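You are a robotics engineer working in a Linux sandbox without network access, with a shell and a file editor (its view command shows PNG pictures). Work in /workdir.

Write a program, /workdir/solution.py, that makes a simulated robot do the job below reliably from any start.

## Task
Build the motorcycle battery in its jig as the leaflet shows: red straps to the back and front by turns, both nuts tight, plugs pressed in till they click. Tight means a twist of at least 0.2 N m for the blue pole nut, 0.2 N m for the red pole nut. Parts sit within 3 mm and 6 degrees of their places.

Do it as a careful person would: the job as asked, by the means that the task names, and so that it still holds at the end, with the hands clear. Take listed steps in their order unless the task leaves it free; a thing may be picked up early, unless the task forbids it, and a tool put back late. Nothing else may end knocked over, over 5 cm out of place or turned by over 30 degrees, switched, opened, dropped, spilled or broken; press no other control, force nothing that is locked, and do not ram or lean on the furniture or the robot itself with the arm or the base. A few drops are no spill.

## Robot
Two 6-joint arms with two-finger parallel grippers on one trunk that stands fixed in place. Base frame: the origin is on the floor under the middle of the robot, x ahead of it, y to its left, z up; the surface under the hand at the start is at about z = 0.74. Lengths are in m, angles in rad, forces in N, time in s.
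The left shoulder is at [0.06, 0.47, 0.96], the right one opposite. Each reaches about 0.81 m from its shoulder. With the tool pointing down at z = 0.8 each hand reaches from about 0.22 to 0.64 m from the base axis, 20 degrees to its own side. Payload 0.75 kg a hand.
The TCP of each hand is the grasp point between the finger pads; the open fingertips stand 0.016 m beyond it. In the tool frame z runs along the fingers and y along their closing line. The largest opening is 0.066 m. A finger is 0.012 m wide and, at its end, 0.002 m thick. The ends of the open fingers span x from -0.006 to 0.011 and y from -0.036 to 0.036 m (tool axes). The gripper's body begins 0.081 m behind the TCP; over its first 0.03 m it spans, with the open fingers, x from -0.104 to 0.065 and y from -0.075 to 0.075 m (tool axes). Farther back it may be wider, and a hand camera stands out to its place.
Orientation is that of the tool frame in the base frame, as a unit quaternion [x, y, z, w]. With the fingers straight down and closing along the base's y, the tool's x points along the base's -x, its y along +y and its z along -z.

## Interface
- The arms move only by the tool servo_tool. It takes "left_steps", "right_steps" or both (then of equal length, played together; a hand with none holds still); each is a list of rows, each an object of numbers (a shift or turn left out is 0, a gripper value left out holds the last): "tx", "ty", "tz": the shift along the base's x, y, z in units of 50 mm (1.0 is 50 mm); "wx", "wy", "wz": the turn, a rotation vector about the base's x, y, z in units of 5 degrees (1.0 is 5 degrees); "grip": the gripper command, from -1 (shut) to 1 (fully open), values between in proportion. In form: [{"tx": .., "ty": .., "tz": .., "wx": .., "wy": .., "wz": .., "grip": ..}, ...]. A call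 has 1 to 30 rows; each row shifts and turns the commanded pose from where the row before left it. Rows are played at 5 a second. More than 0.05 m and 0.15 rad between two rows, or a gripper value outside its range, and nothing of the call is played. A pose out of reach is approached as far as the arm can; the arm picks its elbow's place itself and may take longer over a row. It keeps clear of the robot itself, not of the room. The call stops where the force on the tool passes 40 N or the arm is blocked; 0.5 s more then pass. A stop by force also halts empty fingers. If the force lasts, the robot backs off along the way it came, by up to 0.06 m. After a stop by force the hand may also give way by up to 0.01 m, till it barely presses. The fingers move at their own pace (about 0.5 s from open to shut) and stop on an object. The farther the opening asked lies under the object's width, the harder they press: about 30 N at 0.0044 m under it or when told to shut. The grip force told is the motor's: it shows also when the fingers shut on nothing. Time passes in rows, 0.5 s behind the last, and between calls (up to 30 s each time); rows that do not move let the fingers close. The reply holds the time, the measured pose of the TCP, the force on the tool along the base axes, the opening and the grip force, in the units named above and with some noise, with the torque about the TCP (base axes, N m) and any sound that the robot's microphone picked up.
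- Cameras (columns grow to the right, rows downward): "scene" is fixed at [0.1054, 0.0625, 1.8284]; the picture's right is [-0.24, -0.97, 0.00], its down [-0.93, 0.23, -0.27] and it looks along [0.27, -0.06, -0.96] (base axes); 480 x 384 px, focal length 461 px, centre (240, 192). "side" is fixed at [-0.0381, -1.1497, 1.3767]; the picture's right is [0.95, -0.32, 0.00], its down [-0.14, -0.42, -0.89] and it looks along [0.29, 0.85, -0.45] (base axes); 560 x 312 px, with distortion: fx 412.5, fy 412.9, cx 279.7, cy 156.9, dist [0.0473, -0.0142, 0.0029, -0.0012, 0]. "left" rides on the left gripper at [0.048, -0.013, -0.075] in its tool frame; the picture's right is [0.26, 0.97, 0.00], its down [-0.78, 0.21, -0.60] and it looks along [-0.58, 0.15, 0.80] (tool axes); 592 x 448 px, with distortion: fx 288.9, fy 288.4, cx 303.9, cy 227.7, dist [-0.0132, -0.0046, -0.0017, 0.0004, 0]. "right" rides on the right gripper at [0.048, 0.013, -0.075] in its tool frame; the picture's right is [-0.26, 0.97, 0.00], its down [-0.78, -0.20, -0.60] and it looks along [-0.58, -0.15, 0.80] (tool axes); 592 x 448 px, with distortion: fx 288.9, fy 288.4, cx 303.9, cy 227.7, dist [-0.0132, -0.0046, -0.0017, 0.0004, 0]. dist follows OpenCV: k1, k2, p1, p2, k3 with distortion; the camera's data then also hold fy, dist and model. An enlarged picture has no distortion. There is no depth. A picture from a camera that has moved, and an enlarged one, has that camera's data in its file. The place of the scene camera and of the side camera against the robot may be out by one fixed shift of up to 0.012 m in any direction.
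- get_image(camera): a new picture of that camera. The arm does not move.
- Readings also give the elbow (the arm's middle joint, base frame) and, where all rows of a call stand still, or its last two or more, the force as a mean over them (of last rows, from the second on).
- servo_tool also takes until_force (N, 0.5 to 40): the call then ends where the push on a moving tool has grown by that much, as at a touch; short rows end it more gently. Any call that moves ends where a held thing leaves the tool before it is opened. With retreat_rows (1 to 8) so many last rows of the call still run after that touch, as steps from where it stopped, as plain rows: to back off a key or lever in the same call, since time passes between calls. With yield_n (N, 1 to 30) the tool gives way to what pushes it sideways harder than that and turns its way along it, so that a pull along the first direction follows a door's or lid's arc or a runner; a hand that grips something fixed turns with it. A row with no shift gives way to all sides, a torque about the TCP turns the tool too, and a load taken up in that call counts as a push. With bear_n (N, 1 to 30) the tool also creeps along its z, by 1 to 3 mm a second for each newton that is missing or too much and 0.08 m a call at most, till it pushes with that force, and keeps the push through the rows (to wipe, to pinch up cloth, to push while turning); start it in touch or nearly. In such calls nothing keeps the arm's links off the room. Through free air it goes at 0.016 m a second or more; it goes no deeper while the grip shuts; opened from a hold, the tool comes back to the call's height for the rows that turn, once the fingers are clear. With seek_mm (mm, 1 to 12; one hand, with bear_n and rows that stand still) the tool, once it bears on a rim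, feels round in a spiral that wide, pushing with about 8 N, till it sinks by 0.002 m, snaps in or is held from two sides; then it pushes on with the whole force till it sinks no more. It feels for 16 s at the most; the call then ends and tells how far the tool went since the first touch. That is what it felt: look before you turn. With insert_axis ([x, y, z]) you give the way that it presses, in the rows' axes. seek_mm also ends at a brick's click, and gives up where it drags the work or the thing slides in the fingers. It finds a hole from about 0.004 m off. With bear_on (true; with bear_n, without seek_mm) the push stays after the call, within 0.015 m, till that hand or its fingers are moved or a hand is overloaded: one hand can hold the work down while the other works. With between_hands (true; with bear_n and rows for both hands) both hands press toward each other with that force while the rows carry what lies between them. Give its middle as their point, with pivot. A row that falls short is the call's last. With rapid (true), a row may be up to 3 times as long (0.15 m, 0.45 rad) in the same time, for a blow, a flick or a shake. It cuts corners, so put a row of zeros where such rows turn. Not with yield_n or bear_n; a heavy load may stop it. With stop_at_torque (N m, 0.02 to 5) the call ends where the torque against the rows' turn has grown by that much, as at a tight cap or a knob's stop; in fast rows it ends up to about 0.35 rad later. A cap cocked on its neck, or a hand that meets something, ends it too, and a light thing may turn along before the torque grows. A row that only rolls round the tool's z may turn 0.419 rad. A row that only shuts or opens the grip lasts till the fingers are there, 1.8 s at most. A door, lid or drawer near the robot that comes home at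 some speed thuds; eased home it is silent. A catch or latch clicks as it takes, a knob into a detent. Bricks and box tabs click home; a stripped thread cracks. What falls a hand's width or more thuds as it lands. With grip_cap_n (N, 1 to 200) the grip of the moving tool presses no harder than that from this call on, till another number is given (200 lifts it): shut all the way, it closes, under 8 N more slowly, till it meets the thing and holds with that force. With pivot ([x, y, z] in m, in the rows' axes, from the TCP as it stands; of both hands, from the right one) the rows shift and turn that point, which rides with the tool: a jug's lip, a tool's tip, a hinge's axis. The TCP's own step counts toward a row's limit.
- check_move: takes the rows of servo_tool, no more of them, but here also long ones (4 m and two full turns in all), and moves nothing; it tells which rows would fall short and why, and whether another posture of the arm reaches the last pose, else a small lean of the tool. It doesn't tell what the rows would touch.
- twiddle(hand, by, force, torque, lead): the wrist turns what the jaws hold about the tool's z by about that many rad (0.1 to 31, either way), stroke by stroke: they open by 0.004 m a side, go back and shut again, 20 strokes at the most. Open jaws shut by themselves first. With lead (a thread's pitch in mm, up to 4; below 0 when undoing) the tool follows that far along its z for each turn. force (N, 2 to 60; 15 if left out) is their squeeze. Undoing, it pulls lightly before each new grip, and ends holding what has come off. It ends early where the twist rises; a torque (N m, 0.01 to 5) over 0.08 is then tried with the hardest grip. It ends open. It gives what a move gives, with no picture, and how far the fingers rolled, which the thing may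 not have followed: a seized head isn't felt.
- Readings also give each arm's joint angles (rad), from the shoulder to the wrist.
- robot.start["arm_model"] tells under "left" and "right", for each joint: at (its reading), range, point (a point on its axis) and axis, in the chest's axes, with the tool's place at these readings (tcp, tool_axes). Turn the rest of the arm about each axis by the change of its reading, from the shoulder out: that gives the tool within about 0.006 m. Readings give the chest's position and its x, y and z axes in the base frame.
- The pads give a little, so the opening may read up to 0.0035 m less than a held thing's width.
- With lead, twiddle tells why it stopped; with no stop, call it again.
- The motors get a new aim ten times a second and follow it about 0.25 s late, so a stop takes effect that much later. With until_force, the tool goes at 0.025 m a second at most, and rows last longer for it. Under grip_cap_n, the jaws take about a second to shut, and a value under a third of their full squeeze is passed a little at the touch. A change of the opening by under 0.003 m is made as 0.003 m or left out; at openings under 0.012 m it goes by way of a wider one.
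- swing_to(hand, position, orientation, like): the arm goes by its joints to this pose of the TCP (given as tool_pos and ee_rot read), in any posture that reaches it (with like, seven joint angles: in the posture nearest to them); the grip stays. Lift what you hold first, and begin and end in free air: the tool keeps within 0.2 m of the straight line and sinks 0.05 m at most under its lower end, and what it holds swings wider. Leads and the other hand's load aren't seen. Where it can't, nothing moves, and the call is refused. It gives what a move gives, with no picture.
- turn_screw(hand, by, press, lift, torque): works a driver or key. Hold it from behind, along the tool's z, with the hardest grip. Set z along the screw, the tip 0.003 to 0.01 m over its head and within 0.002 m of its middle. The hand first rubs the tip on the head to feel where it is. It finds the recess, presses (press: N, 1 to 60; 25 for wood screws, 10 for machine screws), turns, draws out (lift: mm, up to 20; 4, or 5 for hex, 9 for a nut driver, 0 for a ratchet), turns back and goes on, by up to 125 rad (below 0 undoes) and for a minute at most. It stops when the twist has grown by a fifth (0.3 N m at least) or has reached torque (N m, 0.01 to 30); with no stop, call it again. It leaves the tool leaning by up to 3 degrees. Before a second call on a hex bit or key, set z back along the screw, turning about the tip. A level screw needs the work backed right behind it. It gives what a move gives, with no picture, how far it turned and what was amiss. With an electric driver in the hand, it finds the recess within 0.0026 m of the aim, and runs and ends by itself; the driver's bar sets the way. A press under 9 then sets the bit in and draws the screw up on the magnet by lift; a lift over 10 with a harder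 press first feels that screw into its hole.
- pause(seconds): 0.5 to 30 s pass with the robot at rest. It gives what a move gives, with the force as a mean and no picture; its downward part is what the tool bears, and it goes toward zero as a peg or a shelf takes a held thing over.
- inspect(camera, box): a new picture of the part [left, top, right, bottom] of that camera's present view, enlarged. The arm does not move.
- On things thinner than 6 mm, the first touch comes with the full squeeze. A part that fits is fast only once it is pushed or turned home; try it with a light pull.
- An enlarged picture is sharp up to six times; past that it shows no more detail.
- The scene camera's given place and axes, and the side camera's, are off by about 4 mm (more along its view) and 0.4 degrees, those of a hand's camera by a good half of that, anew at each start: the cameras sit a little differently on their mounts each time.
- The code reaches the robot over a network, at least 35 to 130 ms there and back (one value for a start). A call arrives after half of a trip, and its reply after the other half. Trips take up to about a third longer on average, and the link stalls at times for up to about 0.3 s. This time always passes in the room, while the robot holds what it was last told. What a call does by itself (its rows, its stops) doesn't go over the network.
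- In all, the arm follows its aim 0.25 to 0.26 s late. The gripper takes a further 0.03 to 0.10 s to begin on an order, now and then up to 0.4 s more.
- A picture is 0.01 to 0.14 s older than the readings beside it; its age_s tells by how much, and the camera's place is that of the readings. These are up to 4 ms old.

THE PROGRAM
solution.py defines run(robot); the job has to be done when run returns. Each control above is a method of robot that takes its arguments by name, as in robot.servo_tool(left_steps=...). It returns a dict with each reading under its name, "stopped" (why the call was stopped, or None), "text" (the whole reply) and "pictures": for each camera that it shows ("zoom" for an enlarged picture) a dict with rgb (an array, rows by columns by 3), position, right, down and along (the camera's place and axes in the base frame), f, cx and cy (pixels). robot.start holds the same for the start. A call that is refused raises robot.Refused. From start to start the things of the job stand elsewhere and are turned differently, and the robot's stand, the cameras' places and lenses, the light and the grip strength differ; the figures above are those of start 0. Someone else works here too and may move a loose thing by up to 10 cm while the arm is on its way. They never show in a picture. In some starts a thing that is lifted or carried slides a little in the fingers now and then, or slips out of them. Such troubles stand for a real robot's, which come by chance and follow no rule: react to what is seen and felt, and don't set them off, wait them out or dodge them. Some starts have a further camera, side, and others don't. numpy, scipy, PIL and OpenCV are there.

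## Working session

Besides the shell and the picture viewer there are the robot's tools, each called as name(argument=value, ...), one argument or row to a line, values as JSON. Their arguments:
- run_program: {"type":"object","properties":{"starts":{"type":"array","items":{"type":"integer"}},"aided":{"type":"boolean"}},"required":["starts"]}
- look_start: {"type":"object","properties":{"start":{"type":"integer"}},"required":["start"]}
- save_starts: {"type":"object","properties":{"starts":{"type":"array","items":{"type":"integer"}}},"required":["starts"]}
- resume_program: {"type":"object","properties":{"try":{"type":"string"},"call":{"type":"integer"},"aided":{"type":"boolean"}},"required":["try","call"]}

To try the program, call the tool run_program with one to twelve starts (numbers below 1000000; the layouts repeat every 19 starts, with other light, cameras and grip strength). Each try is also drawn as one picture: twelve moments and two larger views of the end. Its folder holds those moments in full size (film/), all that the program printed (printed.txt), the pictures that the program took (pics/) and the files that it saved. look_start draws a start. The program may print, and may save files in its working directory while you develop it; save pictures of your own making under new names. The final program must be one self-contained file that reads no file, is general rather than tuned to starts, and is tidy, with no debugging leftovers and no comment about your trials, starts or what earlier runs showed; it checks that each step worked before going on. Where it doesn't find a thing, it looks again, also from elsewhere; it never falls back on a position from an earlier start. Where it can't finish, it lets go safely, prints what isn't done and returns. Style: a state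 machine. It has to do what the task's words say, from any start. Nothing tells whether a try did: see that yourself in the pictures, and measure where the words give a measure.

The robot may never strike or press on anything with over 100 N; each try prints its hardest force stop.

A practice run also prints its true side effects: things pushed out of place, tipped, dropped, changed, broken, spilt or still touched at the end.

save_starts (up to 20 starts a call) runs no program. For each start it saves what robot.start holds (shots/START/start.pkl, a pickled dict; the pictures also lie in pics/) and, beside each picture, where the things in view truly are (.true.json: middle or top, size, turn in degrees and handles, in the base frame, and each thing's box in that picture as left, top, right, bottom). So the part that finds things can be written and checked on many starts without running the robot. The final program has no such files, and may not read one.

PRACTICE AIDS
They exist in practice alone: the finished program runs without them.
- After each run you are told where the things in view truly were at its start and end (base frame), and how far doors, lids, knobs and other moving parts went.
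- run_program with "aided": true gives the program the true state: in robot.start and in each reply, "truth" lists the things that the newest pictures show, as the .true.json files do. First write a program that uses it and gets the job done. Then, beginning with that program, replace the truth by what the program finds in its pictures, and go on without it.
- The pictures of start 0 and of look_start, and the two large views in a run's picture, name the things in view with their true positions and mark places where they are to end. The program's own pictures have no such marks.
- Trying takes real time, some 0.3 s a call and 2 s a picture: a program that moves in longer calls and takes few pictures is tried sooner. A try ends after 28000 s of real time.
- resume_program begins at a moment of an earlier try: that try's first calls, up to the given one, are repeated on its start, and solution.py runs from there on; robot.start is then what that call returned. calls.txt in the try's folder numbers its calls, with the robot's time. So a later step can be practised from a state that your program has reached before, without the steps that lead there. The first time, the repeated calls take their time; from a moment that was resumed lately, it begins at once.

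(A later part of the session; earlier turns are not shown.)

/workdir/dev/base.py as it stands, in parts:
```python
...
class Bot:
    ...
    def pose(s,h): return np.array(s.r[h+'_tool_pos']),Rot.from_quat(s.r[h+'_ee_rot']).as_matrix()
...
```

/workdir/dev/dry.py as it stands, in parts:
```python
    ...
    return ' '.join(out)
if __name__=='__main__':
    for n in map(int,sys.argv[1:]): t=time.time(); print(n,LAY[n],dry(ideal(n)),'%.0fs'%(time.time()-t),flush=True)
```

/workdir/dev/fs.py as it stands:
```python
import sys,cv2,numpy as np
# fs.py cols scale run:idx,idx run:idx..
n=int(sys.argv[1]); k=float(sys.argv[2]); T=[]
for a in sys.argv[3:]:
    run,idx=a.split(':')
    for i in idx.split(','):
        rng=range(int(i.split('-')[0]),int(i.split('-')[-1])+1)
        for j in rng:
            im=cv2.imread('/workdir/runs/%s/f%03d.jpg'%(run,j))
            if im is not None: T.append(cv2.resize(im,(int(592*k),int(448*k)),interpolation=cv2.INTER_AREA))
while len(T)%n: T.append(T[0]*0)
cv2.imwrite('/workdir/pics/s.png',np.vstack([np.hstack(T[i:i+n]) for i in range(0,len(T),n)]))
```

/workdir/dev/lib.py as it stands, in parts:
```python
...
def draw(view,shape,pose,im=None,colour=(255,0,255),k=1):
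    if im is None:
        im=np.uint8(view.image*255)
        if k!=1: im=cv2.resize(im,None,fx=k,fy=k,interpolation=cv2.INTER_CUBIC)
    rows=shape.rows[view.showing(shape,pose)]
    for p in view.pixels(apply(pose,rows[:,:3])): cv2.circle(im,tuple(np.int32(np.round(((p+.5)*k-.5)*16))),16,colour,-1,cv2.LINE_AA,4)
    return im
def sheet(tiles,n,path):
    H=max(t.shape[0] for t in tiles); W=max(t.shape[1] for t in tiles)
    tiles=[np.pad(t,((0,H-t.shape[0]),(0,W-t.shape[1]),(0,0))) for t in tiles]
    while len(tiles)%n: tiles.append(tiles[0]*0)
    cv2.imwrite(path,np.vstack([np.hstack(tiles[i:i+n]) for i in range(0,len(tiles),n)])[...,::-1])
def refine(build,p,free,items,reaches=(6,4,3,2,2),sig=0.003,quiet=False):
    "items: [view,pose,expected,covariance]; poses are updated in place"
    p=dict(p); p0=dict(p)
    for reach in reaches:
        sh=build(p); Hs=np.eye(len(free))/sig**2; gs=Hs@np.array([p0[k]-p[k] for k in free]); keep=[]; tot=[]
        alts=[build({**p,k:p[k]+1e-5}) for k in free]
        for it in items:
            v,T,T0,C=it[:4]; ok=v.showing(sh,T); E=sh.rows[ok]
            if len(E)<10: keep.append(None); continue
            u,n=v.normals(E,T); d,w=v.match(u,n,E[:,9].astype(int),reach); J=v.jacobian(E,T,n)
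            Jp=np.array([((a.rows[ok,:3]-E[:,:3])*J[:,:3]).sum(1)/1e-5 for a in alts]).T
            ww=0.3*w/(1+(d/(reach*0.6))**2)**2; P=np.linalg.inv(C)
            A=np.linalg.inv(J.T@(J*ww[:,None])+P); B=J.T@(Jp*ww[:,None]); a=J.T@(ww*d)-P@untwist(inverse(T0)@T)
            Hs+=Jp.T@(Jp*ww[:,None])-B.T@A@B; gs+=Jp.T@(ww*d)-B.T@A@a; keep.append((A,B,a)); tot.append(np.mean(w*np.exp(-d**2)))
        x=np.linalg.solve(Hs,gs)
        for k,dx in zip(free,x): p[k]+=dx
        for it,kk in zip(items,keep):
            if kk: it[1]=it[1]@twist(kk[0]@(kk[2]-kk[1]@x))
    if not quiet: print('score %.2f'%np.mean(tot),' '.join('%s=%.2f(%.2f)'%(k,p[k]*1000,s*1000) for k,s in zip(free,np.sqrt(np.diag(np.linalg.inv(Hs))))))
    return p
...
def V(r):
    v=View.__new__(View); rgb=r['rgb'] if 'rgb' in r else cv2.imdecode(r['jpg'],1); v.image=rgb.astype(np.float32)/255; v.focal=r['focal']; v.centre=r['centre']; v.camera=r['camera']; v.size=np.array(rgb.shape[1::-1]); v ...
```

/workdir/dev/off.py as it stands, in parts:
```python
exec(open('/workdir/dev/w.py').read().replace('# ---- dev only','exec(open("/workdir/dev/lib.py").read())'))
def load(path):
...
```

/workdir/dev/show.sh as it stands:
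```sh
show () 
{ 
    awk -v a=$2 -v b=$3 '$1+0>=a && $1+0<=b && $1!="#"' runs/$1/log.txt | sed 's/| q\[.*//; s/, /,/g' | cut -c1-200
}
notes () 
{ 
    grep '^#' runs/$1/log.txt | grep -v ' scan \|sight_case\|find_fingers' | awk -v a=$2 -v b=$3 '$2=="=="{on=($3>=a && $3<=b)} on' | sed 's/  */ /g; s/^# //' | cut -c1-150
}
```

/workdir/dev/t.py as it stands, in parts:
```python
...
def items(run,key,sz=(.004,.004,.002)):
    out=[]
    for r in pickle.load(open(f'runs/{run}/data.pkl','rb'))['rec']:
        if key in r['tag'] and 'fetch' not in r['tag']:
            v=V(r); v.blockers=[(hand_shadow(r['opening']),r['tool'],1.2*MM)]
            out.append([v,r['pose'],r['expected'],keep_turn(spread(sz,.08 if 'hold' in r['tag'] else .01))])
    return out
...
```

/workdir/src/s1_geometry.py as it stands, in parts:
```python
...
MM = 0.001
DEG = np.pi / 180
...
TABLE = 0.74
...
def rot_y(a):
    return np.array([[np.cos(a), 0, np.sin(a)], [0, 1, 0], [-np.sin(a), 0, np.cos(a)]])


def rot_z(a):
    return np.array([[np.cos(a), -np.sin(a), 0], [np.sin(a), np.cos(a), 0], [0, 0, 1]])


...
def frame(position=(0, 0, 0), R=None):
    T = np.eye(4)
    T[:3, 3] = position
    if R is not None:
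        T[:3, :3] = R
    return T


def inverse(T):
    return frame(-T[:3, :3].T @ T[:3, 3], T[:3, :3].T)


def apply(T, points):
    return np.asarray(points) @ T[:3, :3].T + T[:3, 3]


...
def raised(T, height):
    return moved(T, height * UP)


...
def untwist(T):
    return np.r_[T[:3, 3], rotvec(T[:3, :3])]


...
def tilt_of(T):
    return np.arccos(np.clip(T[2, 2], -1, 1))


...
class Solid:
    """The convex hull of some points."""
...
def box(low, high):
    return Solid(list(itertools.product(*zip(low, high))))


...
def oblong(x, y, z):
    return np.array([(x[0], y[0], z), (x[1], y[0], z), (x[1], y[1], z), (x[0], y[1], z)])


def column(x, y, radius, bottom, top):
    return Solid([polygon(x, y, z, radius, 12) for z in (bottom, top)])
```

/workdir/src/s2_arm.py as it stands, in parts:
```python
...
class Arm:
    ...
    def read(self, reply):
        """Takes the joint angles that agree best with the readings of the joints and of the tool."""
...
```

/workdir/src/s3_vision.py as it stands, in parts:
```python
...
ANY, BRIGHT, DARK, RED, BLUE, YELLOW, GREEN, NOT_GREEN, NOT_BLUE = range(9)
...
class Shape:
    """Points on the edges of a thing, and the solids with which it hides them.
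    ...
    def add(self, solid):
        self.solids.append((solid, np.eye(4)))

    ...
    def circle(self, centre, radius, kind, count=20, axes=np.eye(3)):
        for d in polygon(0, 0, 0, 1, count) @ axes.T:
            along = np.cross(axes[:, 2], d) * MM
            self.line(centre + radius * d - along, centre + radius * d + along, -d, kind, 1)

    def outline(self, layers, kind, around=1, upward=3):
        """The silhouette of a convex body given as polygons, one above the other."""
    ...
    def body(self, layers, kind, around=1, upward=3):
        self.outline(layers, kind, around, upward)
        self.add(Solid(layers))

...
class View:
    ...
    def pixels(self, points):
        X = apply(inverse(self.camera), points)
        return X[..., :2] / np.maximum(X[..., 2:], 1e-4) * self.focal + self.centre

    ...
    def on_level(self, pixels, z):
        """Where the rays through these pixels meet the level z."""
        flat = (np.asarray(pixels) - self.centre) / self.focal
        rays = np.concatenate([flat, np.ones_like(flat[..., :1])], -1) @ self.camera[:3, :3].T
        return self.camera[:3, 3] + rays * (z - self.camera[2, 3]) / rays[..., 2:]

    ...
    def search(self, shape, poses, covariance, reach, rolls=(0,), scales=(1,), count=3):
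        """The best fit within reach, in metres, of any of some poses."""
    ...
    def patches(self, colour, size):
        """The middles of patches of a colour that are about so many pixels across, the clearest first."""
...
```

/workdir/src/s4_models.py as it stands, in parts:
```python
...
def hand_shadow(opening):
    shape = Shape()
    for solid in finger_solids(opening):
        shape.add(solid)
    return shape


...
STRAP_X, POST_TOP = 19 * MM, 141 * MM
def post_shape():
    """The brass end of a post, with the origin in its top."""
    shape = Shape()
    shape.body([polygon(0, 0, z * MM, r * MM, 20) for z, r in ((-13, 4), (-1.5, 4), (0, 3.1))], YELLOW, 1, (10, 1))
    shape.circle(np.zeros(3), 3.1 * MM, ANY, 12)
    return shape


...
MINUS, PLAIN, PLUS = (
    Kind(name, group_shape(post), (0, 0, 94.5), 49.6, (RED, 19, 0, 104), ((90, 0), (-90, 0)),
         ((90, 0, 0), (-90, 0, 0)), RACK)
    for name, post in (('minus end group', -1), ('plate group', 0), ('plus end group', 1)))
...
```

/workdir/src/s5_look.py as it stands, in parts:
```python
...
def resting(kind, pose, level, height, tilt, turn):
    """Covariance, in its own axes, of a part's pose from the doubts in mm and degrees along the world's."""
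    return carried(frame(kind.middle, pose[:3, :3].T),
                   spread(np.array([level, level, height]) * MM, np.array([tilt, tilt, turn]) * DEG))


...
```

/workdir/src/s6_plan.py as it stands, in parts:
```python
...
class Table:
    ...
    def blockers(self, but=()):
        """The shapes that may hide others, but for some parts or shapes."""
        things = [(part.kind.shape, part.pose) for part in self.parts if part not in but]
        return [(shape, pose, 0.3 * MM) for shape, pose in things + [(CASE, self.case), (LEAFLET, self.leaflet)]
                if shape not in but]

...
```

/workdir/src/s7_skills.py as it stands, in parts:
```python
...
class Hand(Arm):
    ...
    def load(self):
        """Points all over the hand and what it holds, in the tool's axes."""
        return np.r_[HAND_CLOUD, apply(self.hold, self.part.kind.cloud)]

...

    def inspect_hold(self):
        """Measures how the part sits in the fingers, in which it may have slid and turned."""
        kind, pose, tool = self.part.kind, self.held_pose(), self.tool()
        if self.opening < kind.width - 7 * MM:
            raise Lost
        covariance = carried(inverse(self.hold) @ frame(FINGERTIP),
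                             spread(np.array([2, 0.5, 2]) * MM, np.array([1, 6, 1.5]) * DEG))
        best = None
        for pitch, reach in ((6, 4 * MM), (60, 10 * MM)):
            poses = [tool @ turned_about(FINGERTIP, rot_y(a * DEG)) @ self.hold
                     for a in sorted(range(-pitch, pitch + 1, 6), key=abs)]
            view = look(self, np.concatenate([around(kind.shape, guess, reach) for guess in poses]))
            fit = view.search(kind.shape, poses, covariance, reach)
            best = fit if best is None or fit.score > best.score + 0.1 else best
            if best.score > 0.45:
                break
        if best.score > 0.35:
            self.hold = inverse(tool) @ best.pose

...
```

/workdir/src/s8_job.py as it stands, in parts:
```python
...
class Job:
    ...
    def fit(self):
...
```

```bash
cd /workdir; . dev/show.sh; for r in 030_start0 030_start1 030_start9; do echo == $r; grep -A14 "lost f" runs/$r/log.txt | grep '^#' | grep 'lost f\| scan ' | sed 's/  */ /g' | cut -c1-130 | head -24; done
```

```text
== 030_start0
# lost f344 [-0.148 0.253 0.033] tilt 90
# 345 scan red nut 0.24 -7 [-0.4 1.5 0. -0. 0. -1.1] true [0.306, -0.234, 0.747] tilt 0 off [-95. 537. 5.]
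# 346 scan red nut 0.26 -5 [ 0. -1.8 1.3 -0.3 0.3 -1.2] true [0.306, -0.234, 0.747] tilt 0 off [-95. 534. 6.]
# 347 scan red nut 0.18 -12 [-0.4 -2.1 -0. -0. -0.1 0. ] true [0.306, -0.234, 0.747] tilt 0 off [-98. 537. 0.]
# 348 scan red nut 0.22 -8 [ 3.3 -1.5 -2.1 -3. 2.1 0. ] true [0.306, -0.234, 0.747] tilt 0 off [-94. 538. -2.]
# 349 scan red nut 0.18 -16 [-0. 0.6 -0.1 -0. 0. -0. ] true [0.306, -0.234, 0.747] tilt 0 off [-102. 538. 0.]
# 350 scan red nut 0.19 -15 [-0.9 0.8 -1.4 -7.9 -3.8 0. ] true [0.306, -0.234, 0.747] tilt 0 off [-103. 537. -1.]
# 351 scan red nut 0.23 -7 [-0.5 -0. -0. 0. -0. -0. ] true [0.306, -0.234, 0.747] tilt 0 off [331. 312. 56.]
# 352 scan red nut 0.27 -2 [ 3.1 -1.8 -1. -4. -1.7 0. ] true [0.306, -0.234, 0.747] tilt 0 off [334. 309. 55.]
# 353 scan red nut 0.23 -7 [-1.1 1.7 0. 0.2 0.1 1.7] true [0.306, -0.234, 0.747] tilt 0 off [330. 301. 60.]
# lost f661 [-0.172 0.183 0.033] tilt 90
# 662 scan red nut 0.18 -16 [-2.2 0.5 -0. -0. 0. -0. ] true [0.306, -0.234, 0.747] tilt 0 off [-103. 540. 1.]
# 663 scan red nut 0.20 -13 [-2.5 0.5 -0.9 -0.3 -0.4 -0. ] true [0.306, -0.234, 0.747] tilt 0 off [-104. 540. -0.]
# 664 scan red nut 0.21 -11 [-1. -0.8 0. 0. 0.1 1.2] true [0.306, -0.234, 0.747] tilt 0 off [-92. 541. 5.]
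# 665 scan red nut 0.24 -8 [-1.3 -0.5 -0.9 0.1 0.8 -0.2] true [0.306, -0.234, 0.747] tilt 0 off [-93. 541. 4.]
# 666 scan red nut 0.30 0 [-4. 0.5 -0. 0. -0. -0.3] true [0.306, -0.234, 0.747] tilt 0 off [ 66. 615. 5.]
# 667 scan red nut 0.43 16 [ 0.7 1.4 -0.1 4.9 -0.1 1. ] true [0.306, -0.234, 0.747] tilt 0 off [ 71. 616. 6.]
# 668 scan red nut 0.35 6 [ 0.1 1.9 -0. 0.1 -0. -0.4] true [0.306, -0.234, 0.747] tilt 0 off [ 68. 614. 37.]
# 669 scan red nut 0.44 19 [-1.1 0.5 -2.6 4.8 -0. 0.4] true [0.306, -0.234, 0.747] tilt 0 off [ 66. 612. 35.]
# 670 scan red nut 0.22 -10 [-0.5 0.1 -0. -0. 0. 0. ] true [0.306, -0.234, 0.747] tilt 0 off [ 62. 627. 0.]
# 671 scan red nut 0.25 -7 [-0.4 0.3 -1.4 0.2 2.7 0. ] true [0.306, -0.234, 0.747] tilt 0 off [ 62. 628. -1.]
# 672 scan red nut 0.28 -1 [ 2.8 2.8 0.1 -0.1 -0. -0. ] true [0.306, -0.234, 0.747] tilt 0 off [ 77. 631. 33.]
# lost f729 [-0.099 0.031 0.013] tilt 90
# 730 scan plate group 0.48 12 [-0.6 0.1 -0. 0. 0. -0.4] true [0.39, 0.41, 0.8] tilt 0 off [ -2. -27. 0.]
== 030_start1
# lost f410 [-0.158 0.259 0.033] tilt 90
# 411 scan red nut 0.26 -4 [ 0.5 -1.8 -0. 0. 0. 2.2] true [0.24, -0.031, 0.747] tilt 0 off [ -8. 439. 5.]
# 412 scan red nut 0.26 -4 [ 0.4 -1.6 -1.5 -0.3 -0.1 2.4] true [0.24, -0.031, 0.747] tilt 0 off [ -8. 439. 4.]
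# 413 scan red nut 0.18 -12 [-0. 0.3 0. -0. 0. 0. ] true [0.24, -0.031, 0.747] tilt 0 off [ -9. 441. 0.]
# 414 scan red nut 0.22 -8 [-0.6 -1.9 -1.6 -1.7 -1.4 0. ] true [0.24, -0.031, 0.747] tilt 0 off [-10. 439. -1.]
# 415 scan red nut 0.17 -17 [-0.6 3.5 -0.1 -0. 0.2 -2.9] true [0.24, -0.031, 0.747] tilt 0 off [332. -1. 35.]
# 416 scan red nut 0.20 -13 [ 0.2 -1.4 -0.4 0.1 -4.2 1.1] true [0.24, -0.031, 0.747] tilt 0 off [333. -5. 36.]
# 417 scan red nut 0.19 -15 [-1. -1.1 -0. 0. 0. 0. ] true [0.24, -0.031, 0.747] tilt 0 off [335. -7. 31.]
# 418 scan red nut 0.20 -13 [ 0. -1.2 -0.8 -1.5 0.9 -0. ] true [0.24, -0.031, 0.747] tilt 0 off [336. -7. 30.]
# 419 scan red nut 0.19 -12 [-2.5 0.7 -0.1 -0. -0. -0. ] true [0.24, -0.031, 0.747] tilt 0 off [327. -5. 31.]
# 420 scan red nut 0.24 -6 [-1.5 0.3 -0.3 -1.2 -3.8 0. ] true [0.24, -0.031, 0.747] tilt 0 off [328. -5. 30.]
# lost f659 [-0.076 0.107 0.054] tilt 0
# 660 scan red nut 0.82 58 [-0.5 -0. -0.2 0. -0. -0. ] true [0.24, -0.031, 0.747] tilt 0 off [8. 5. 0.]
# 661 scan red nut 0.83 59 [-0.8 -0.8 -1. -0.1 -0.1 -0. ] true [0.24, -0.031, 0.747] tilt 0 off [ 8. 4. -0.]
# 662 scan red nut 0.47 23 [ 0.2 1.5 0.1 -0.1 0.1 0. ] true [0.24, -0.031, 0.747] tilt 0 off [6. 1. 1.]
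# 663 scan red nut 0.49 25 [-0.1 1.2 -0.3 -0.9 0.4 0. ] true [0.24, -0.031, 0.747] tilt 0 off [6. 0. 0.]
# 664 scan red nut 0.23 -9 [ 0.5 0.6 -0.1 0. -0. -1.2] true [0.24, -0.031, 0.747] tilt 0 off [12. 9. 5.]
# 665 scan red nut 0.27 -4 [ 0. -0.2 -1.1 -1.7 1.9 0.4] true [0.24, -0.031, 0.747] tilt 0 off [11. 8. 4.]
# 666 scan red nut 0.25 -6 [ 0.8 0.9 0. -0. -0. -0.9] true [0.24, -0.031, 0.747] tilt 0 off [-27. 443. 5.]
# 667 scan red nut 0.29 0 [ 0.7 -1.8 -1. 6.2 1.6 -4.7] true [0.24, -0.031, 0.747] tilt 0 off [-26. 440. 5.]
# 668 scan plate group 0.66 55 [-0.3 0.1 -0.3 -0. -0.1 0.4] true [0.34, 0.25, 0.794] tilt 0 off [ 6. 3. -0.]
# 669 scan plate group 0.74 67 [-0.8 -0.6 -4. 0.1 -0.6 -0.1] true [0.34, 0.25, 0.794] tilt 0 off [ 5. 2. -4.]
# 670 scan red nut 0.43 17 [-0.6 -0.1 -0. -0. 0. 0.9] true [0.24, -0.031, 0.747] tilt 0 off [102. 257. 5.]
# lost f737 [-0.132 0.223 0.054] tilt 0
== 030_start9
# lost f268 [-0.123 0.198 0.07 ] tilt 0
# 269 scan plate group 0.65 55 [-0.5 0.3 -0.3 -0.2 -0.1 -0.8] true [0.44, 0.316, 0.8] tilt 0 off [-100. -9. -6.]
# 270 scan plate group 0.67 58 [-0.5 0.4 -1.8 -0.2 0. -0.8] true [0.44, 0.316, 0.8] tilt 0 off [-100. -8. -8.]
# 271 scan red nut 0.46 20 [-0.8 0.7 0. 0. 0. -0.9] true [0.417, -0.153, 0.747] tilt 0 off [-39. 478. 5.]
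# 272 scan red nut 0.46 21 [-1. 0.6 0.6 0. -0.3 -0.9] true [0.417, -0.153, 0.747] tilt 0 off [-39. 478. 6.]
# 273 scan red nut 0.30 0 [ 0.8 0.9 0. -0. -0. -0. ] true [0.417, -0.153, 0.747] tilt 0 off [-37. 478. 1.]
# 274 scan red nut 0.30 0 [ 0.9 0.8 -0.6 -0.9 0.2 -0. ] true [0.417, -0.153, 0.747] tilt 0 off [-37. 478. -0.]
# 275 scan red nut 0.22 -10 [-0.7 0.2 -0. -0. -0. -0. ] true [0.417, -0.153, 0.747] tilt 0 off [-36. 479. 0.]
# 276 scan red nut 0.27 -4 [ 2.7 -1.9 1.7 8.6 2.9 0. ] true [0.417, -0.153, 0.747] tilt 0 off [-33. 478. 2.]
# lost f284 [-0.154 0.15 0.054] tilt 0
# 285 scan plate group 0.65 55 [-0.5 0.4 -0.6 -0.1 0.1 0. ] true [0.307, 0.249, 0.794] tilt 0 off [ 1. 10. -1.]
# 286 scan plate group 0.72 65 [-0.7 0.9 -2.8 -0.2 0. 0.3] true [0.307, 0.249, 0.794] tilt 0 off [ 1. 11. -3.]
# 287 scan red nut 0.52 28 [-0. -0.6 -0. -0. 0. 0.7] true [0.417, -0.153, 0.747] tilt 0 off [-104. 446. 5.]
# 288 scan red nut 0.52 29 [-0.1 -0.6 -0.3 -0. -0.2 0.7] true [0.417, -0.153, 0.747] tilt 0 off [-104. 446. 5.]
# 289 scan red nut 0.26 -4 [-0.3 -1.6 -0. 0. 0. -0. ] true [0.417, -0.153, 0.747] tilt 0 off [-105. 448. 1.]
# 290 scan red nut 0.27 -3 [ 1.7 -0.3 1.7 -4.9 1.6 -0. ] true [0.417, -0.153, 0.747] tilt 0 off [-103. 448. 2.]
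# lost f304 [-0.157 0.29 0.033] tilt 90
# 305 scan red nut 0.28 -2 [ 3.5 0.7 -0. -0.1 -0. -5.4] true [0.417, -0.153, 0.747] tilt 0 off [-158. 559. 5.]
# 306 scan red nut 0.29 -1 [ 0.9 -3.1 -0.5 2.3 0.1 -0.4] true [0.417, -0.153, 0.747] tilt 0 off [-161. 556. 5.]
# 307 scan red nut 0.17 -13 [-0.6 2. -0.1 0. -0. -0. ] true [0.417, -0.153, 0.747] tilt 0 off [-162. 562. 0.]
# 308 scan red nut 0.20 -9 [-0.6 2.5 -0.9 3.5 -0.8 -0. ] true [0.417, -0.153, 0.747] tilt 0 off [-162. 563. -0.]
# 309 scan plate group 0.52 41 [-0.9 -0. -0.2 -0. 0. 0.2] true [0.303, 0.185, 0.749] tilt 90 off [ 0. 10. -0.]
# 310 scan plate group 0.54 44 [-0.7 1.2 4.7 2.2 1.1 0.1] true [0.303, 0.185, 0.749] tilt 90 off [ 0. 11. 3.]
# 311 scan plate group 0.36 5 [3.3 0.5 0. 0. 0.1 2.3] true [0.303, 0.185, 0.749] tilt 90 off [-10. -86. 0.]
```

```bash
cd /workdir; python3 dev/fs.py 3 0.8 030_start0:344,345,662,729,730 030_start1:411,669 030_start9:305,309
```

```text
(no output)
```

View /workdir/pics/s.png

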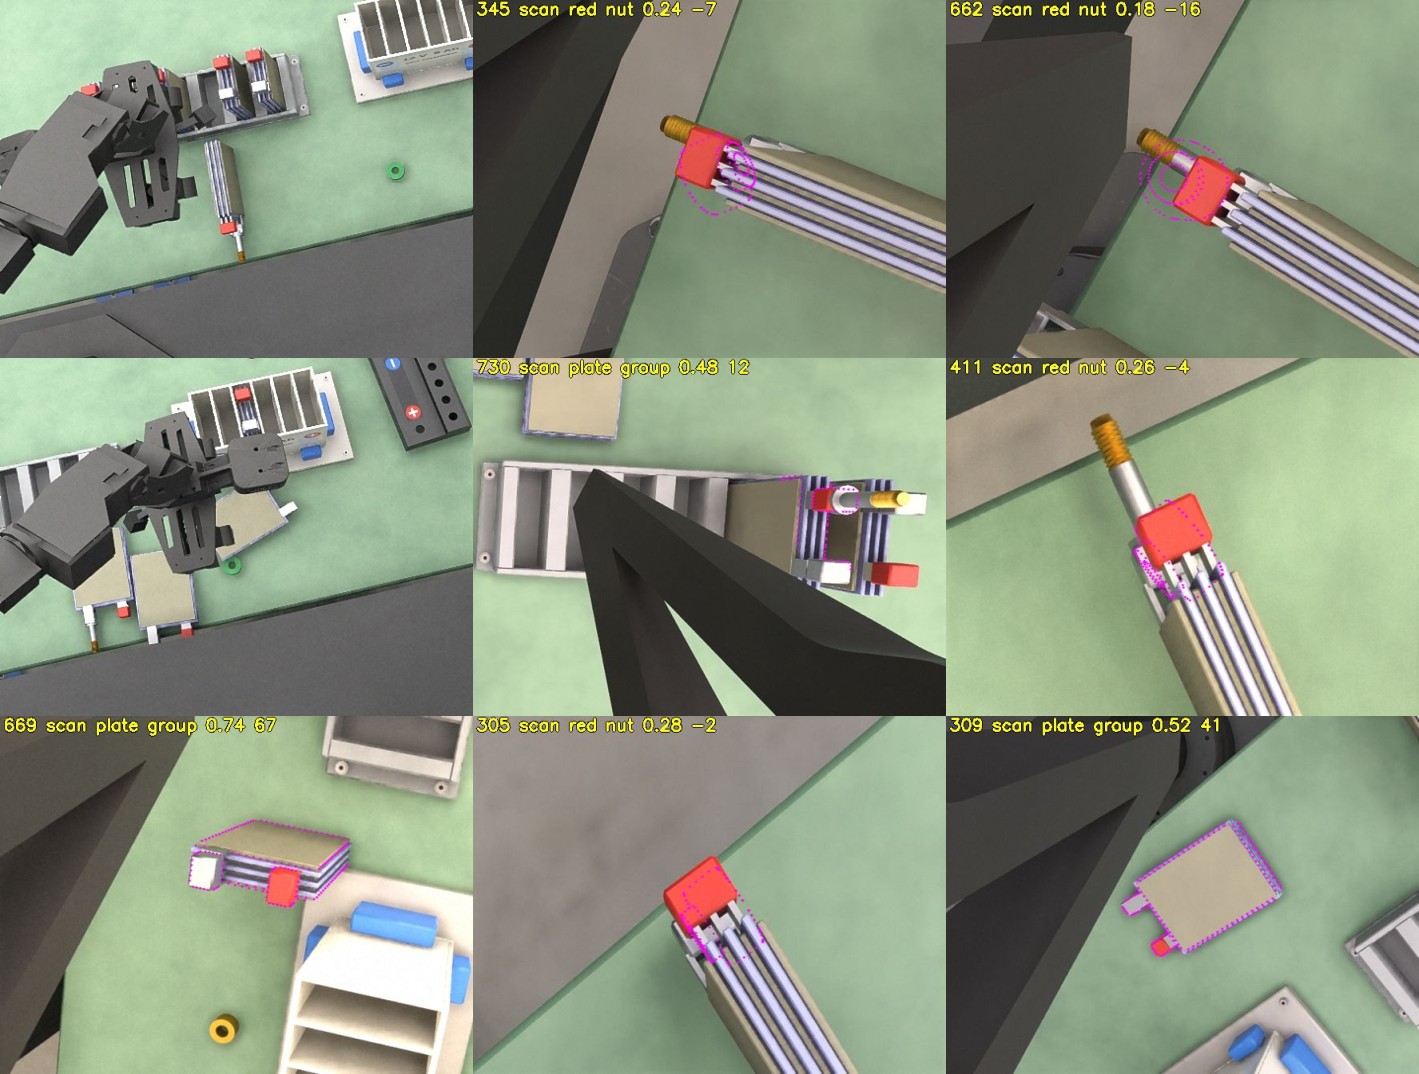

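```bash
cd /workdir; cat > dev/m3.py <<'E'
exec(open('/workdir/dev/lib.py').read())
tiles=[]
for run,ids in (('030_start0',(345,662)),('030_start1',(411,)),('030_start9',(305,))):
    rec=pickle.load(open(f'runs/{run}/data.pkl','rb'))['rec']
    for r in rec:
        if int(r['tag'].split()[0]) in ids:
            v=V(r); px=v.patches(RED,60)[0]; best=None
            for s in (90,-90):
                rest=frame(R=rot_y(s*DEG)); rest=raised(rest,0.0328)
                mark=v.on_level(px,TABLE+apply(rest,PLAIN.mark)[2])
                poses=[frame(mark,rot_z(y)@rest[:3,:3])@frame(-PLAIN.mark) for y in np.arange(0,6.28,0.055)]
                f=v.search(PLAIN.shape,poses,resting(PLAIN,rest,6,1,0.5,6),7*MM)
                print(run,r['tag'],s,'%.2f %.0f'%(f.score,f.evidence))
                if best is None or f.evidence>best.evidence: best=f
            tiles.append(draw(v,PLAIN.shape,best.pose))
            ys=np.arange(-11,11.1,0.5)*MM; sx=np.sign(best.pose[2,0])
            P=np.array([[(sx*0.0325,y,z) for y in ys] for z in np.arange(.06,.085,.002)])
            u=v.pixels(apply(best.pose,P)); im=cv2.remap(v.image,np.float32(u),None,1).mean(0)
            print(np.int32(im.mean(1)*99))
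sheet(tiles,2,'pics/s.png')
E
python3 dev/m3.py; grep -h "scan plug" runs/0{29,30}_start{3,14,16}/log.txt 2>/dev/null | grep "tilt [89]" | head
```

```text
030_start0 345 scan red nut 0.24 -7 90 0.32 2
030_start0 345 scan red nut 0.24 -7 -90 0.60 29
[48 48 48 47 48 48 60 57 39 39 74 78 79 65 35 27 53 53 54 29 63 79 78 77 61 30 29 54 53 37 38 72 79 79 69 42 25 62 62 64 55 44 47 49 51]
030_start0 662 scan red nut 0.18 -16 90 0.30 0
030_start0 662 scan red nut 0.18 -16 -90 0.62 29
[43 43 43 43 43 50 63 60 39 34 74 83 83 69 41 26 57 56 57 27 62 84 83 83 67 32 31 56 56 36 32 71 83 83 74 49 24 63 65 68 58 46 48 47 49]
030_start1 411 scan red nut 0.26 -4 90 0.50 16
030_start1 411 scan red nut 0.26 -4 -90 0.55 22
[40 41 43 56 72 74 61 32 45 79 97 98 92 56 52 68 67 44 39 68 93 98 98 84 46 64 66 52 33 50 80 98 98 94 60 68 79 82 73 68 68 68 68 69 68]
030_start9 305 scan red nut 0.28 -2 90 0.53 17
030_start9 305 scan red nut 0.28 -2 -90 0.55 22
[37 37 35 34 46 65 63 54 24 39 71 89 89 80 36 46 59 57 32 33 60 89 89 89 74 30 57 58 48 26 42 70 89 89 84 42 59 69 72 68 61 61 62 62 62]
```

View /workdir/pics/s.png

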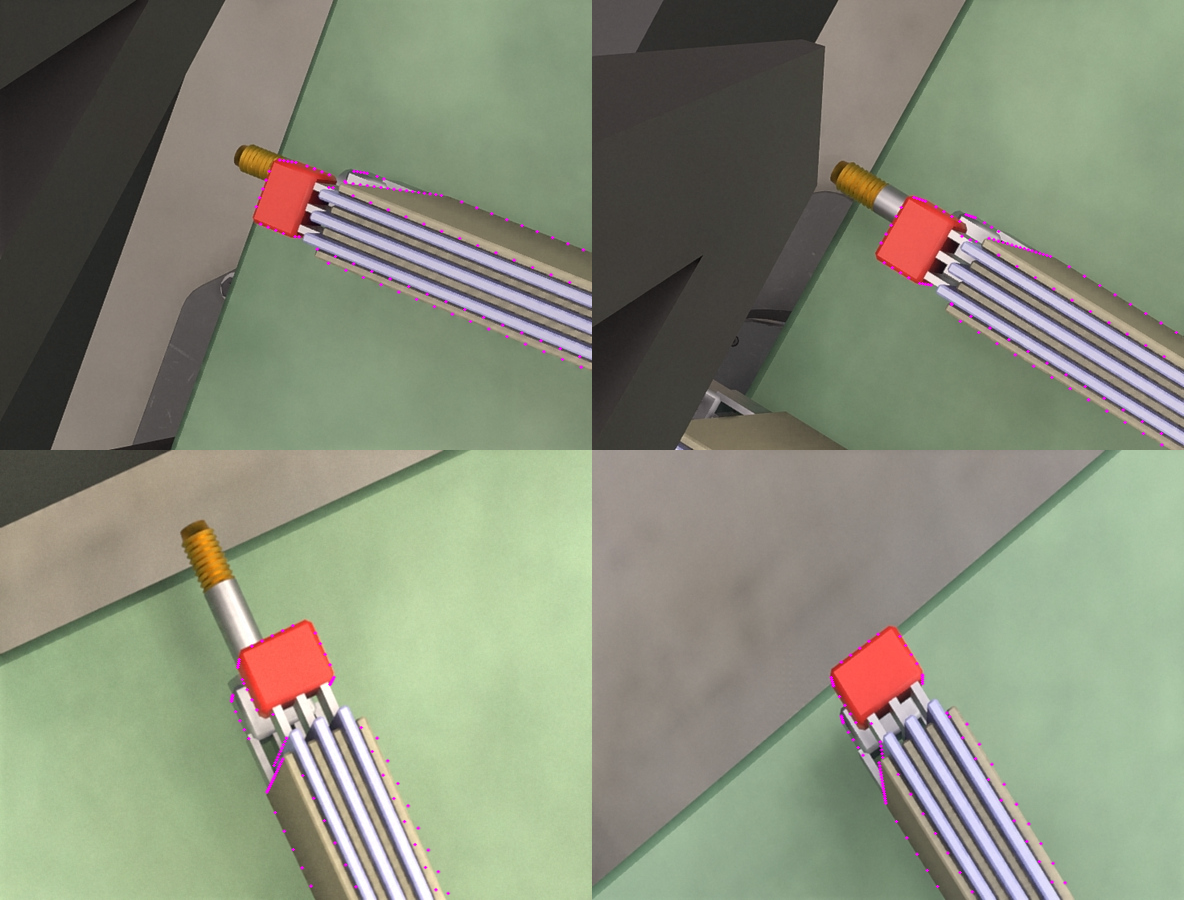

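```bash
cd /workdir; cat > dev/m4.py <<'E'
exec(open('/workdir/dev/lib.py').read())
def build(post,p,kind=BLUE,n=(10,14)):
    shape = Shape((post_shape(), frame((post * STRAP_X, 0, POST_TOP)))) if post else Shape()
    for y in (-p['pitch'],0,p['pitch']):
        shape.body([oblong((-p['sx'],p['sx']), (y-p['st'], y+p['st']), z) for z in (0, p['sz'])], kind, (n[0], 0, n[0], 0), n[1])
    for y in ((-p['o1'], -p['o0']), (p['o0'], p['o1'])):
        shape.body([oblong((-p['px'], p['px']), y, z) for z in (0, p['pz'])], NOT_BLUE, (n[0], 0, n[0], 0), n[1])
    shape.add(box((-p['px'],-p['o0'],0),(p['px'],p['o0'],p['pz'])))
    for side, lug in ((1, 6), (-1, 9)):
        layers = [oblong((side * p['cx'] - p['wx'] + c, side * p['cx'] + p['wx'] - c), (c - p['wy'], p['wy'] - c), z) 
                  for z, c in ((p['z0'], 0), (p['z1']-MM, 0), (p['z1'], MM))]
        shape.outline(layers, RED if side > 0 else ANY, 5, (4, 0))
        shape.add(Solid(layers))
        shape.add(box(np.array([side * 19 - 5, -lug, 86]) * MM, np.array([side * 19 + 5, lug, 97]) * MM))
    if post:
        shape.circle(np.array([post * STRAP_X, 0, 110 * MM]), 7.5 * MM, BRIGHT)
        shape.add(column(post * STRAP_X, 0, 7.5 * MM, 108 * MM, 110 * MM))
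        shape.add(column(post * STRAP_X, 0, 4 * MM, 110 * MM, 128 * MM))
    return shape
P={k:v*MM for k,v in dict(pitch=5.3,st=1.35,sx=32.8,sz=90,o0=7.1,o1=8.8,px=31,pz=87,cx=19,wx=5.7,wy=7.7,z0=96.6,z1=108).items()}
if __name__=='__main__':
  items=[]
  for run in ('030_start0','030_start1','030_start3','030_start9'):
    rec=pickle.load(open(f'runs/{run}/data.pkl','rb'))['rec']; last=None
    for r in rec:
        t=r['tag'].split()
        if 'plate group' in r['tag'] and t[1] in('scan','pick','inspect_hold') and float(t[-2])>0.52 and float(t[-1])>25 and r['jpg'].tobytes()[-200:]!=last:
            last=r['jpg'].tobytes()[-200:]; v=V(r)
            if r['tool'] is not None and t[1]!='scan': v.blockers.append((hand_shadow(r['opening']),r['tool'],1.2*MM))
            if t[1]!='inspect_hold' and tilt_of(r['pose'])<0.3 and r['pose'][2,3]>TABLE+0.004 and r['pose'][1,3]>0.15 and r['pose'][0,3]>0.36: continue
            items.append([v,r['pose'],r['expected'],r['covariance'],t[1],tilt_of(r['pose'])>1,float(t[-2])])
  print(len(items))
  for name,sh in (('old',PLAIN.shape),('blue',build(0,P)),('bright',build(0,P,BRIGHT))):
    F=[it[0].fit(sh,it[2],it[3],it[1]) for it in items]
    for who,lying in(('scan',0),('scan',1),('pick',0),('inspect_hold',0)):
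        S=[(f.score,f.evidence,*np.abs(mmdeg) ) for f,it in zip(F,items) if it[4]==who and it[5]==lying for mmdeg in [untwist(inverse(it[1])@f.pose)*np.repeat([1000,57],3)]]
        if S: print(name,who,lying,len(S),np.round(np.mean(S,0),2))
  q=refine(lambda p:build(0,p,BRIGHT),P,list(P),[it[:4] for it in items],reaches=(3,2,2))
E
python3 dev/m4.py
```

```text
81
old scan 0 14 [ 0.6  48.84  0.51  0.31  0.43  0.16  0.24  0.13]
old scan 1 42 [ 0.58 45.82  0.03  0.07  0.05  0.07  0.02  0.04]
old pick 0 4 [ 0.52 32.4   0.3   0.39  0.23  0.28  0.21  0.06]
old inspect_hold 0 7 [ 0.57 35.81  0.06  0.14  0.53  0.16  0.05  0.05]
blue scan 0 14 [ 0.6  52.    0.64  0.47  0.54  0.23  0.28  0.18]
blue scan 1 42 [ 0.49 31.24  0.37  0.82  0.37  0.34  0.13  0.23]
blue pick 0 4 [ 0.56 35.16  0.38  0.4   0.22  0.25  0.23  0.26]
blue inspect_hold 0 7 [ 0.57 31.51  0.08  0.22  0.66  0.16  0.05  0.06]
bright scan 0 14 [ 0.57 46.16  0.69  0.56  0.61  0.21  0.33  0.21]
bright scan 1 42 [ 0.64 56.88  0.33  1.    0.39  0.42  0.09  0.4 ]
bright pick 0 4 [ 0.49 26.05  0.4   0.22  0.05  0.15  0.24  0.3 ]
bright inspect_hold 0 7 [ 0.57 30.67  0.14  0.39  0.85  0.23  0.08  0.13]
score 0.66 pitch=5.33(0.04) st=1.12(0.04) sx=32.81(0.04) sz=89.02(0.11) o0=6.94(0.05) o1=8.85(0.06) px=30.81(0.04) pz=86.11(0.10) cx=18.96(0.03) wx=5.70(0.02) wy=7.66(0.04) z0=95.83(0.12) z1=107.41(0.11)
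```

```bash
cd /workdir; grep -H " plug .*tilt [6-9][0-9] " runs/0*/log.txt | sed 's/  */ /g' | cut -c1-170 | tail -22; grep -h -B2 -A12 '"filler plug"' shots/3/pics/000_scene.true.json | tr -d ' \n' | cut -c1-900
```

```text
runs/028_start16/log.txt:# 057 scan plug 0.68 28 [-2. -4.6 0. -0. 0. -7.8] true [0.358, -0.224, 0.749] tilt 90 off [ 1. -4. -0.]
runs/028_start16/log.txt:# 058 scan plug 0.68 28 [-2.1 -4.7 -0.3 -0.1 0.1 -7.8] true [0.358, -0.224, 0.749] tilt 90 off [ 1. -4. -0.]
runs/028_start16/log.txt:# 059 scan plug 0.18 -7 [-1.8 -0.6 0. 0. -0. 0. ] true [0.358, -0.224, 0.749] tilt 90 off [ 0. 3. 10.]
runs/028_start16/log.txt:# 060 scan plug 0.18 -7 [-1.3 -0.7 0.7 0.2 -1.4 0. ] true [0.358, -0.224, 0.749] tilt 90 off [ 0. 3. 11.]
runs/028_start16/log.txt:# 061 scan plug 0.17 -8 [-2. -2.7 0. -0. -0. -0. ] true [0.358, -0.224, 0.749] tilt 90 off [-3. -7. 3.]
runs/028_start16/log.txt:# 062 scan plug 0.22 -5 [-2.7 -1.6 1.2 1.1 3.6 0. ] true [0.358, -0.224, 0.749] tilt 90 off [-4. -5. 4.]
runs/028_start16/log.txt:# 069 scan plug 0.30 0 [-3.2 -2.6 0. 0.1 -0.1 0. ] true [0.358, -0.224, 0.749] tilt 90 off [-34. 7. 10.]
runs/028_start16/log.txt:# 070 scan plug 0.32 1 [-1.2 -4.2 0.4 -3.4 -4.3 0. ] true [0.358, -0.224, 0.749] tilt 90 off [-33. 6. 10.]
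runs/028_start16/log.txt:# 071 scan plug 0.16 -11 [-3.4 -1.5 0.1 0. 0. -2.2] true [0.358, -0.224, 0.749] tilt 90 off [-46. -0. -0.]
runs/028_start16/log.txt:# 072 scan plug 0.16 -11 [-1.1 -2.4 2.2 -0. 6.8 0. ] true [0.358, -0.224, 0.749] tilt 90 off [-44. -1. 1.]
runs/028_start16/log.txt:# 085 scan plug 0.14 -12 [-0.5 -1.1 -0. 0. -0. 0.9] true [0.358, -0.224, 0.749] tilt 90 off [277. 168. -0.]
runs/028_start16/log.txt:# 086 scan plug 0.19 -8 [-3. -2.8 -3.8 -0.8 3.4 0.5] true [0.358, -0.224, 0.749] tilt 90 off [275. 166. -3.]
runs/028_start16/log.txt:# 087 scan plug 0.19 -7 [-4.7 -2.6 -0.1 -0. 0. -0. ] true [0.358, -0.224, 0.749] tilt 90 off [270. 165. 3.]
runs/028_start16/log.txt:# 088 scan plug 0.22 -5 [-0.1 -1.2 -0.8 -2.3 0.9 -0. ] true [0.358, -0.224, 0.749] tilt 90 off [274. 166. 2.]
{"time_s":0.0,"things":[{"name":"minusendgroup","centre":[0.44,0.302,0.816],"size":[0.018,0.066,0.141],"yaw":-90.0,"tilt":0,"foot_top_z":[0.746,0.887],"box":[178,113,198,146]},{"name":"smallplategroup","centre":[0.44,0.41,0.8],"size":[0.018,0.066,0.108],"yaw":-90.0,"tilt":0,"foot_top_z":[0.746,0.854],"box":[157,99,176,131]},{"name":"smallplategroup","centre":[0.44,0.23,0.8],"size":[0.018,0.066,0.108],"yaw":-90.0,"tilt":0,"foot_top_z":[0.746,0.854],"box":[192,124,213,158]},{"name":"smallplategroup","centre":[0.44,0.338,0.8],"size":[0.018,0.066,0.108],"yaw":-90.0,"tilt":0,"foot_top_z":[0.746,0.854],"box":[171,111,190,141]},{"name":"smallplategroup","centre":[0.44,0.266,0.8],"size":[0.018,0.066,0.108],"yaw":-90.0,"tilt":0,"foot_top_z":[0.746,0.854],"box":[185,120,205,152]},{"name":"plusendgroup","centre":[0.44,0.374,0.816],"size":[0.018,0.066,0.141],"yaw":90.0,"tilt":0,"foot_top_z":[0.746,0
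```

```bash
cd /workdir; grep -H " plug 0.[5-9].*" runs/0{28,29,30}_start{3,14,16}/log.txt 2>/dev/null | grep scan | awk '{print}' | sed 's/  */ /g' | cut -c1-110 | grep -n "030_start3\|028_start16" | head -40; python3 - <<'E'
import json,glob
for n in (3,14,16):
  for f in glob.glob(f'/workdir/shots/{n}/pics/*.true.json'):
    for t in json.load(open(f))['things']:
        if 'plug' in t['name'] and t['tilt']>5: print(n,t)
E
```

```text
71:runs/028_start16/log.txt:# 057 scan plug 0.68 28 [-2. -4.6 0. -0. 0. -7.8] true [0.358, -0.224, 0.749] tilt 90
72:runs/028_start16/log.txt:# 058 scan plug 0.68 28 [-2.1 -4.7 -0.3 -0.1 0.1 -7.8] true [0.358, -0.224, 0.749] ti
73:runs/028_start16/log.txt:# 073 scan plug 0.78 29 [-2.9 -2.2 -0.2 0. -0. 0. ] true [0.394, -0.313, 0.759] tilt 
74:runs/028_start16/log.txt:# 074 scan plug 0.81 30 [-3. -3.1 -1.4 0.3 -0. 0. ] true [0.394, -0.313, 0.759] tilt 
75:runs/028_start16/log.txt:# 089 scan plug 0.78 29 [-2.8 -2.2 -0.2 0. 0. 0. ] true [0.43, -0.313, 0.759] tilt 0 
76:runs/028_start16/log.txt:# 090 scan plug 0.76 27 [-2.6 -3.4 -1.5 -0.5 -0.2 -0. ] true [0.43, -0.313, 0.759] ti
77:runs/028_start16/log.txt:# 097 scan plug 0.80 30 [-3. -2.7 -0.2 0. -0. 0. ] true [0.394, -0.313, 0.759] tilt 0
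78:runs/028_start16/log.txt:# 098 scan plug 0.84 32 [-3.1 -3.4 -1.4 0.5 0.1 -0. ] true [0.394, -0.313, 0.759] til
79:runs/028_start16/log.txt:# 105 scan plug 0.78 28 [-2.8 -2.8 -0.2 0. 0. -0. ] true [0.43, -0.313, 0.759] tilt 0
80:runs/028_start16/log.txt:# 106 scan plug 0.82 31 [-2.8 -3.5 -1.5 0.6 0.1 -0. ] true [0.43, -0.313, 0.759] tilt
81:runs/028_start16/log.txt:# 113 scan plug 0.81 30 [-2.9 -2.2 -0.1 0. 0. 0. ] true [0.43, -0.313, 0.759] tilt 0 
82:runs/028_start16/log.txt:# 114 scan plug 0.82 31 [-2.9 -2.8 -1. 0.2 0.1 0. ] true [0.43, -0.313, 0.759] tilt 0
83:runs/030_start3/log.txt:# 062 scan plug 0.62 18 [-3. 3. -0.5 0.1 -0. 0. ] true [0.416, -0.313, 0.759] tilt 0 o
84:runs/030_start3/log.txt:# 063 scan plug 0.84 32 [-3. -1. -3.5 1.3 0.4 0. ] true [0.416, -0.313, 0.759] tilt 0 
85:runs/030_start3/log.txt:# 128 scan plug 0.66 28 [ 0.9 -4. 0.1 0. 0. 17.3] true [0.416, -0.313, 0.759] tilt 0 o
86:runs/030_start3/log.txt:# 129 scan plug 0.72 31 [ 0.5 -2.9 1.3 -0.4 11.1 7.5] true [0.416, -0.313, 0.759] tilt
87:runs/030_start3/log.txt:# 134 scan plug 0.76 27 [-0.2 -0.4 -0.3 0. 0. -0. ] true [0.416, -0.313, 0.759] tilt 0
88:runs/030_start3/log.txt:# 135 scan plug 0.85 32 [ 0. -1.6 -2.6 1.1 -0. 0. ] true [0.416, -0.313, 0.759] tilt 0
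89:runs/030_start3/log.txt:# 142 scan plug 0.78 29 [-0.1 0.3 -0.2 0.1 0. 0. ] true [0.344, -0.313, 0.759] tilt 0 
90:runs/030_start3/log.txt:# 143 scan plug 0.83 31 [-0.2 -0.5 -1.6 0.7 -0.2 0. ] true [0.344, -0.313, 0.759] tilt
91:runs/030_start3/log.txt:# 158 scan plug 0.77 28 [-0.4 -0.5 -0.2 0. 0. -0. ] true [0.344, -0.313, 0.759] tilt 0
92:runs/030_start3/log.txt:# 159 scan plug 0.84 32 [-0.6 -1.5 -2.3 0.9 -0.1 0. ] true [0.344, -0.313, 0.759] tilt
93:runs/030_start3/log.txt:# 166 scan plug 0.77 28 [-0.5 -0.6 -0.3 0. 0. 0. ] true [0.38, -0.313, 0.759] tilt 0 o
94:runs/030_start3/log.txt:# 167 scan plug 0.84 32 [-0.5 -1.7 -2.3 0.8 -0.2 0. ] true [0.38, -0.313, 0.759] tilt 
95:runs/030_start3/log.txt:# 174 scan plug 0.78 28 [-0.6 -0.4 -0.2 0.1 0. 0. ] true [0.38, -0.313, 0.759] tilt 0 
96:runs/030_start3/log.txt:# 175 scan plug 0.82 31 [-0.6 -1.4 -2. 0.7 0. 0. ] true [0.38, -0.313, 0.759] tilt 0 o
16 {'name': 'filler plug', 'centre': [0.358, -0.224, 0.749], 'size': [0.018, 0.018, 0.024], 'yaw': 12.0, 'tilt': 90, 'foot_top_z': [0.74, 0.758], 'box': [332, 161, 340, 167]}
16 {'name': 'filler plug', 'centre': [0.358, -0.224, 0.749], 'size': [0.018, 0.018, 0.024], 'yaw': 12.0, 'tilt': 90, 'foot_top_z': [0.74, 0.758], 'box': [256, 279, 264, 289]}
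16 {'name': 'filler plug', 'centre': [0.358, -0.224, 0.749], 'size': [0.018, 0.018, 0.024], 'yaw': 12.0, 'tilt': 90, 'foot_top_z': [0.74, 0.758], 'box': [232, 129, 255, 153]}
16 {'name': 'filler plug', 'centre': [0.358, -0.224, 0.749], 'size': [0.018, 0.018, 0.024], 'yaw': 12.0, 'tilt': 90, 'foot_top_z': [0.74, 0.758]}
```

```bash
cd /workdir; python3 dev/fs.py 2 1 028_start16:57,59
```

```text
(no output)
```

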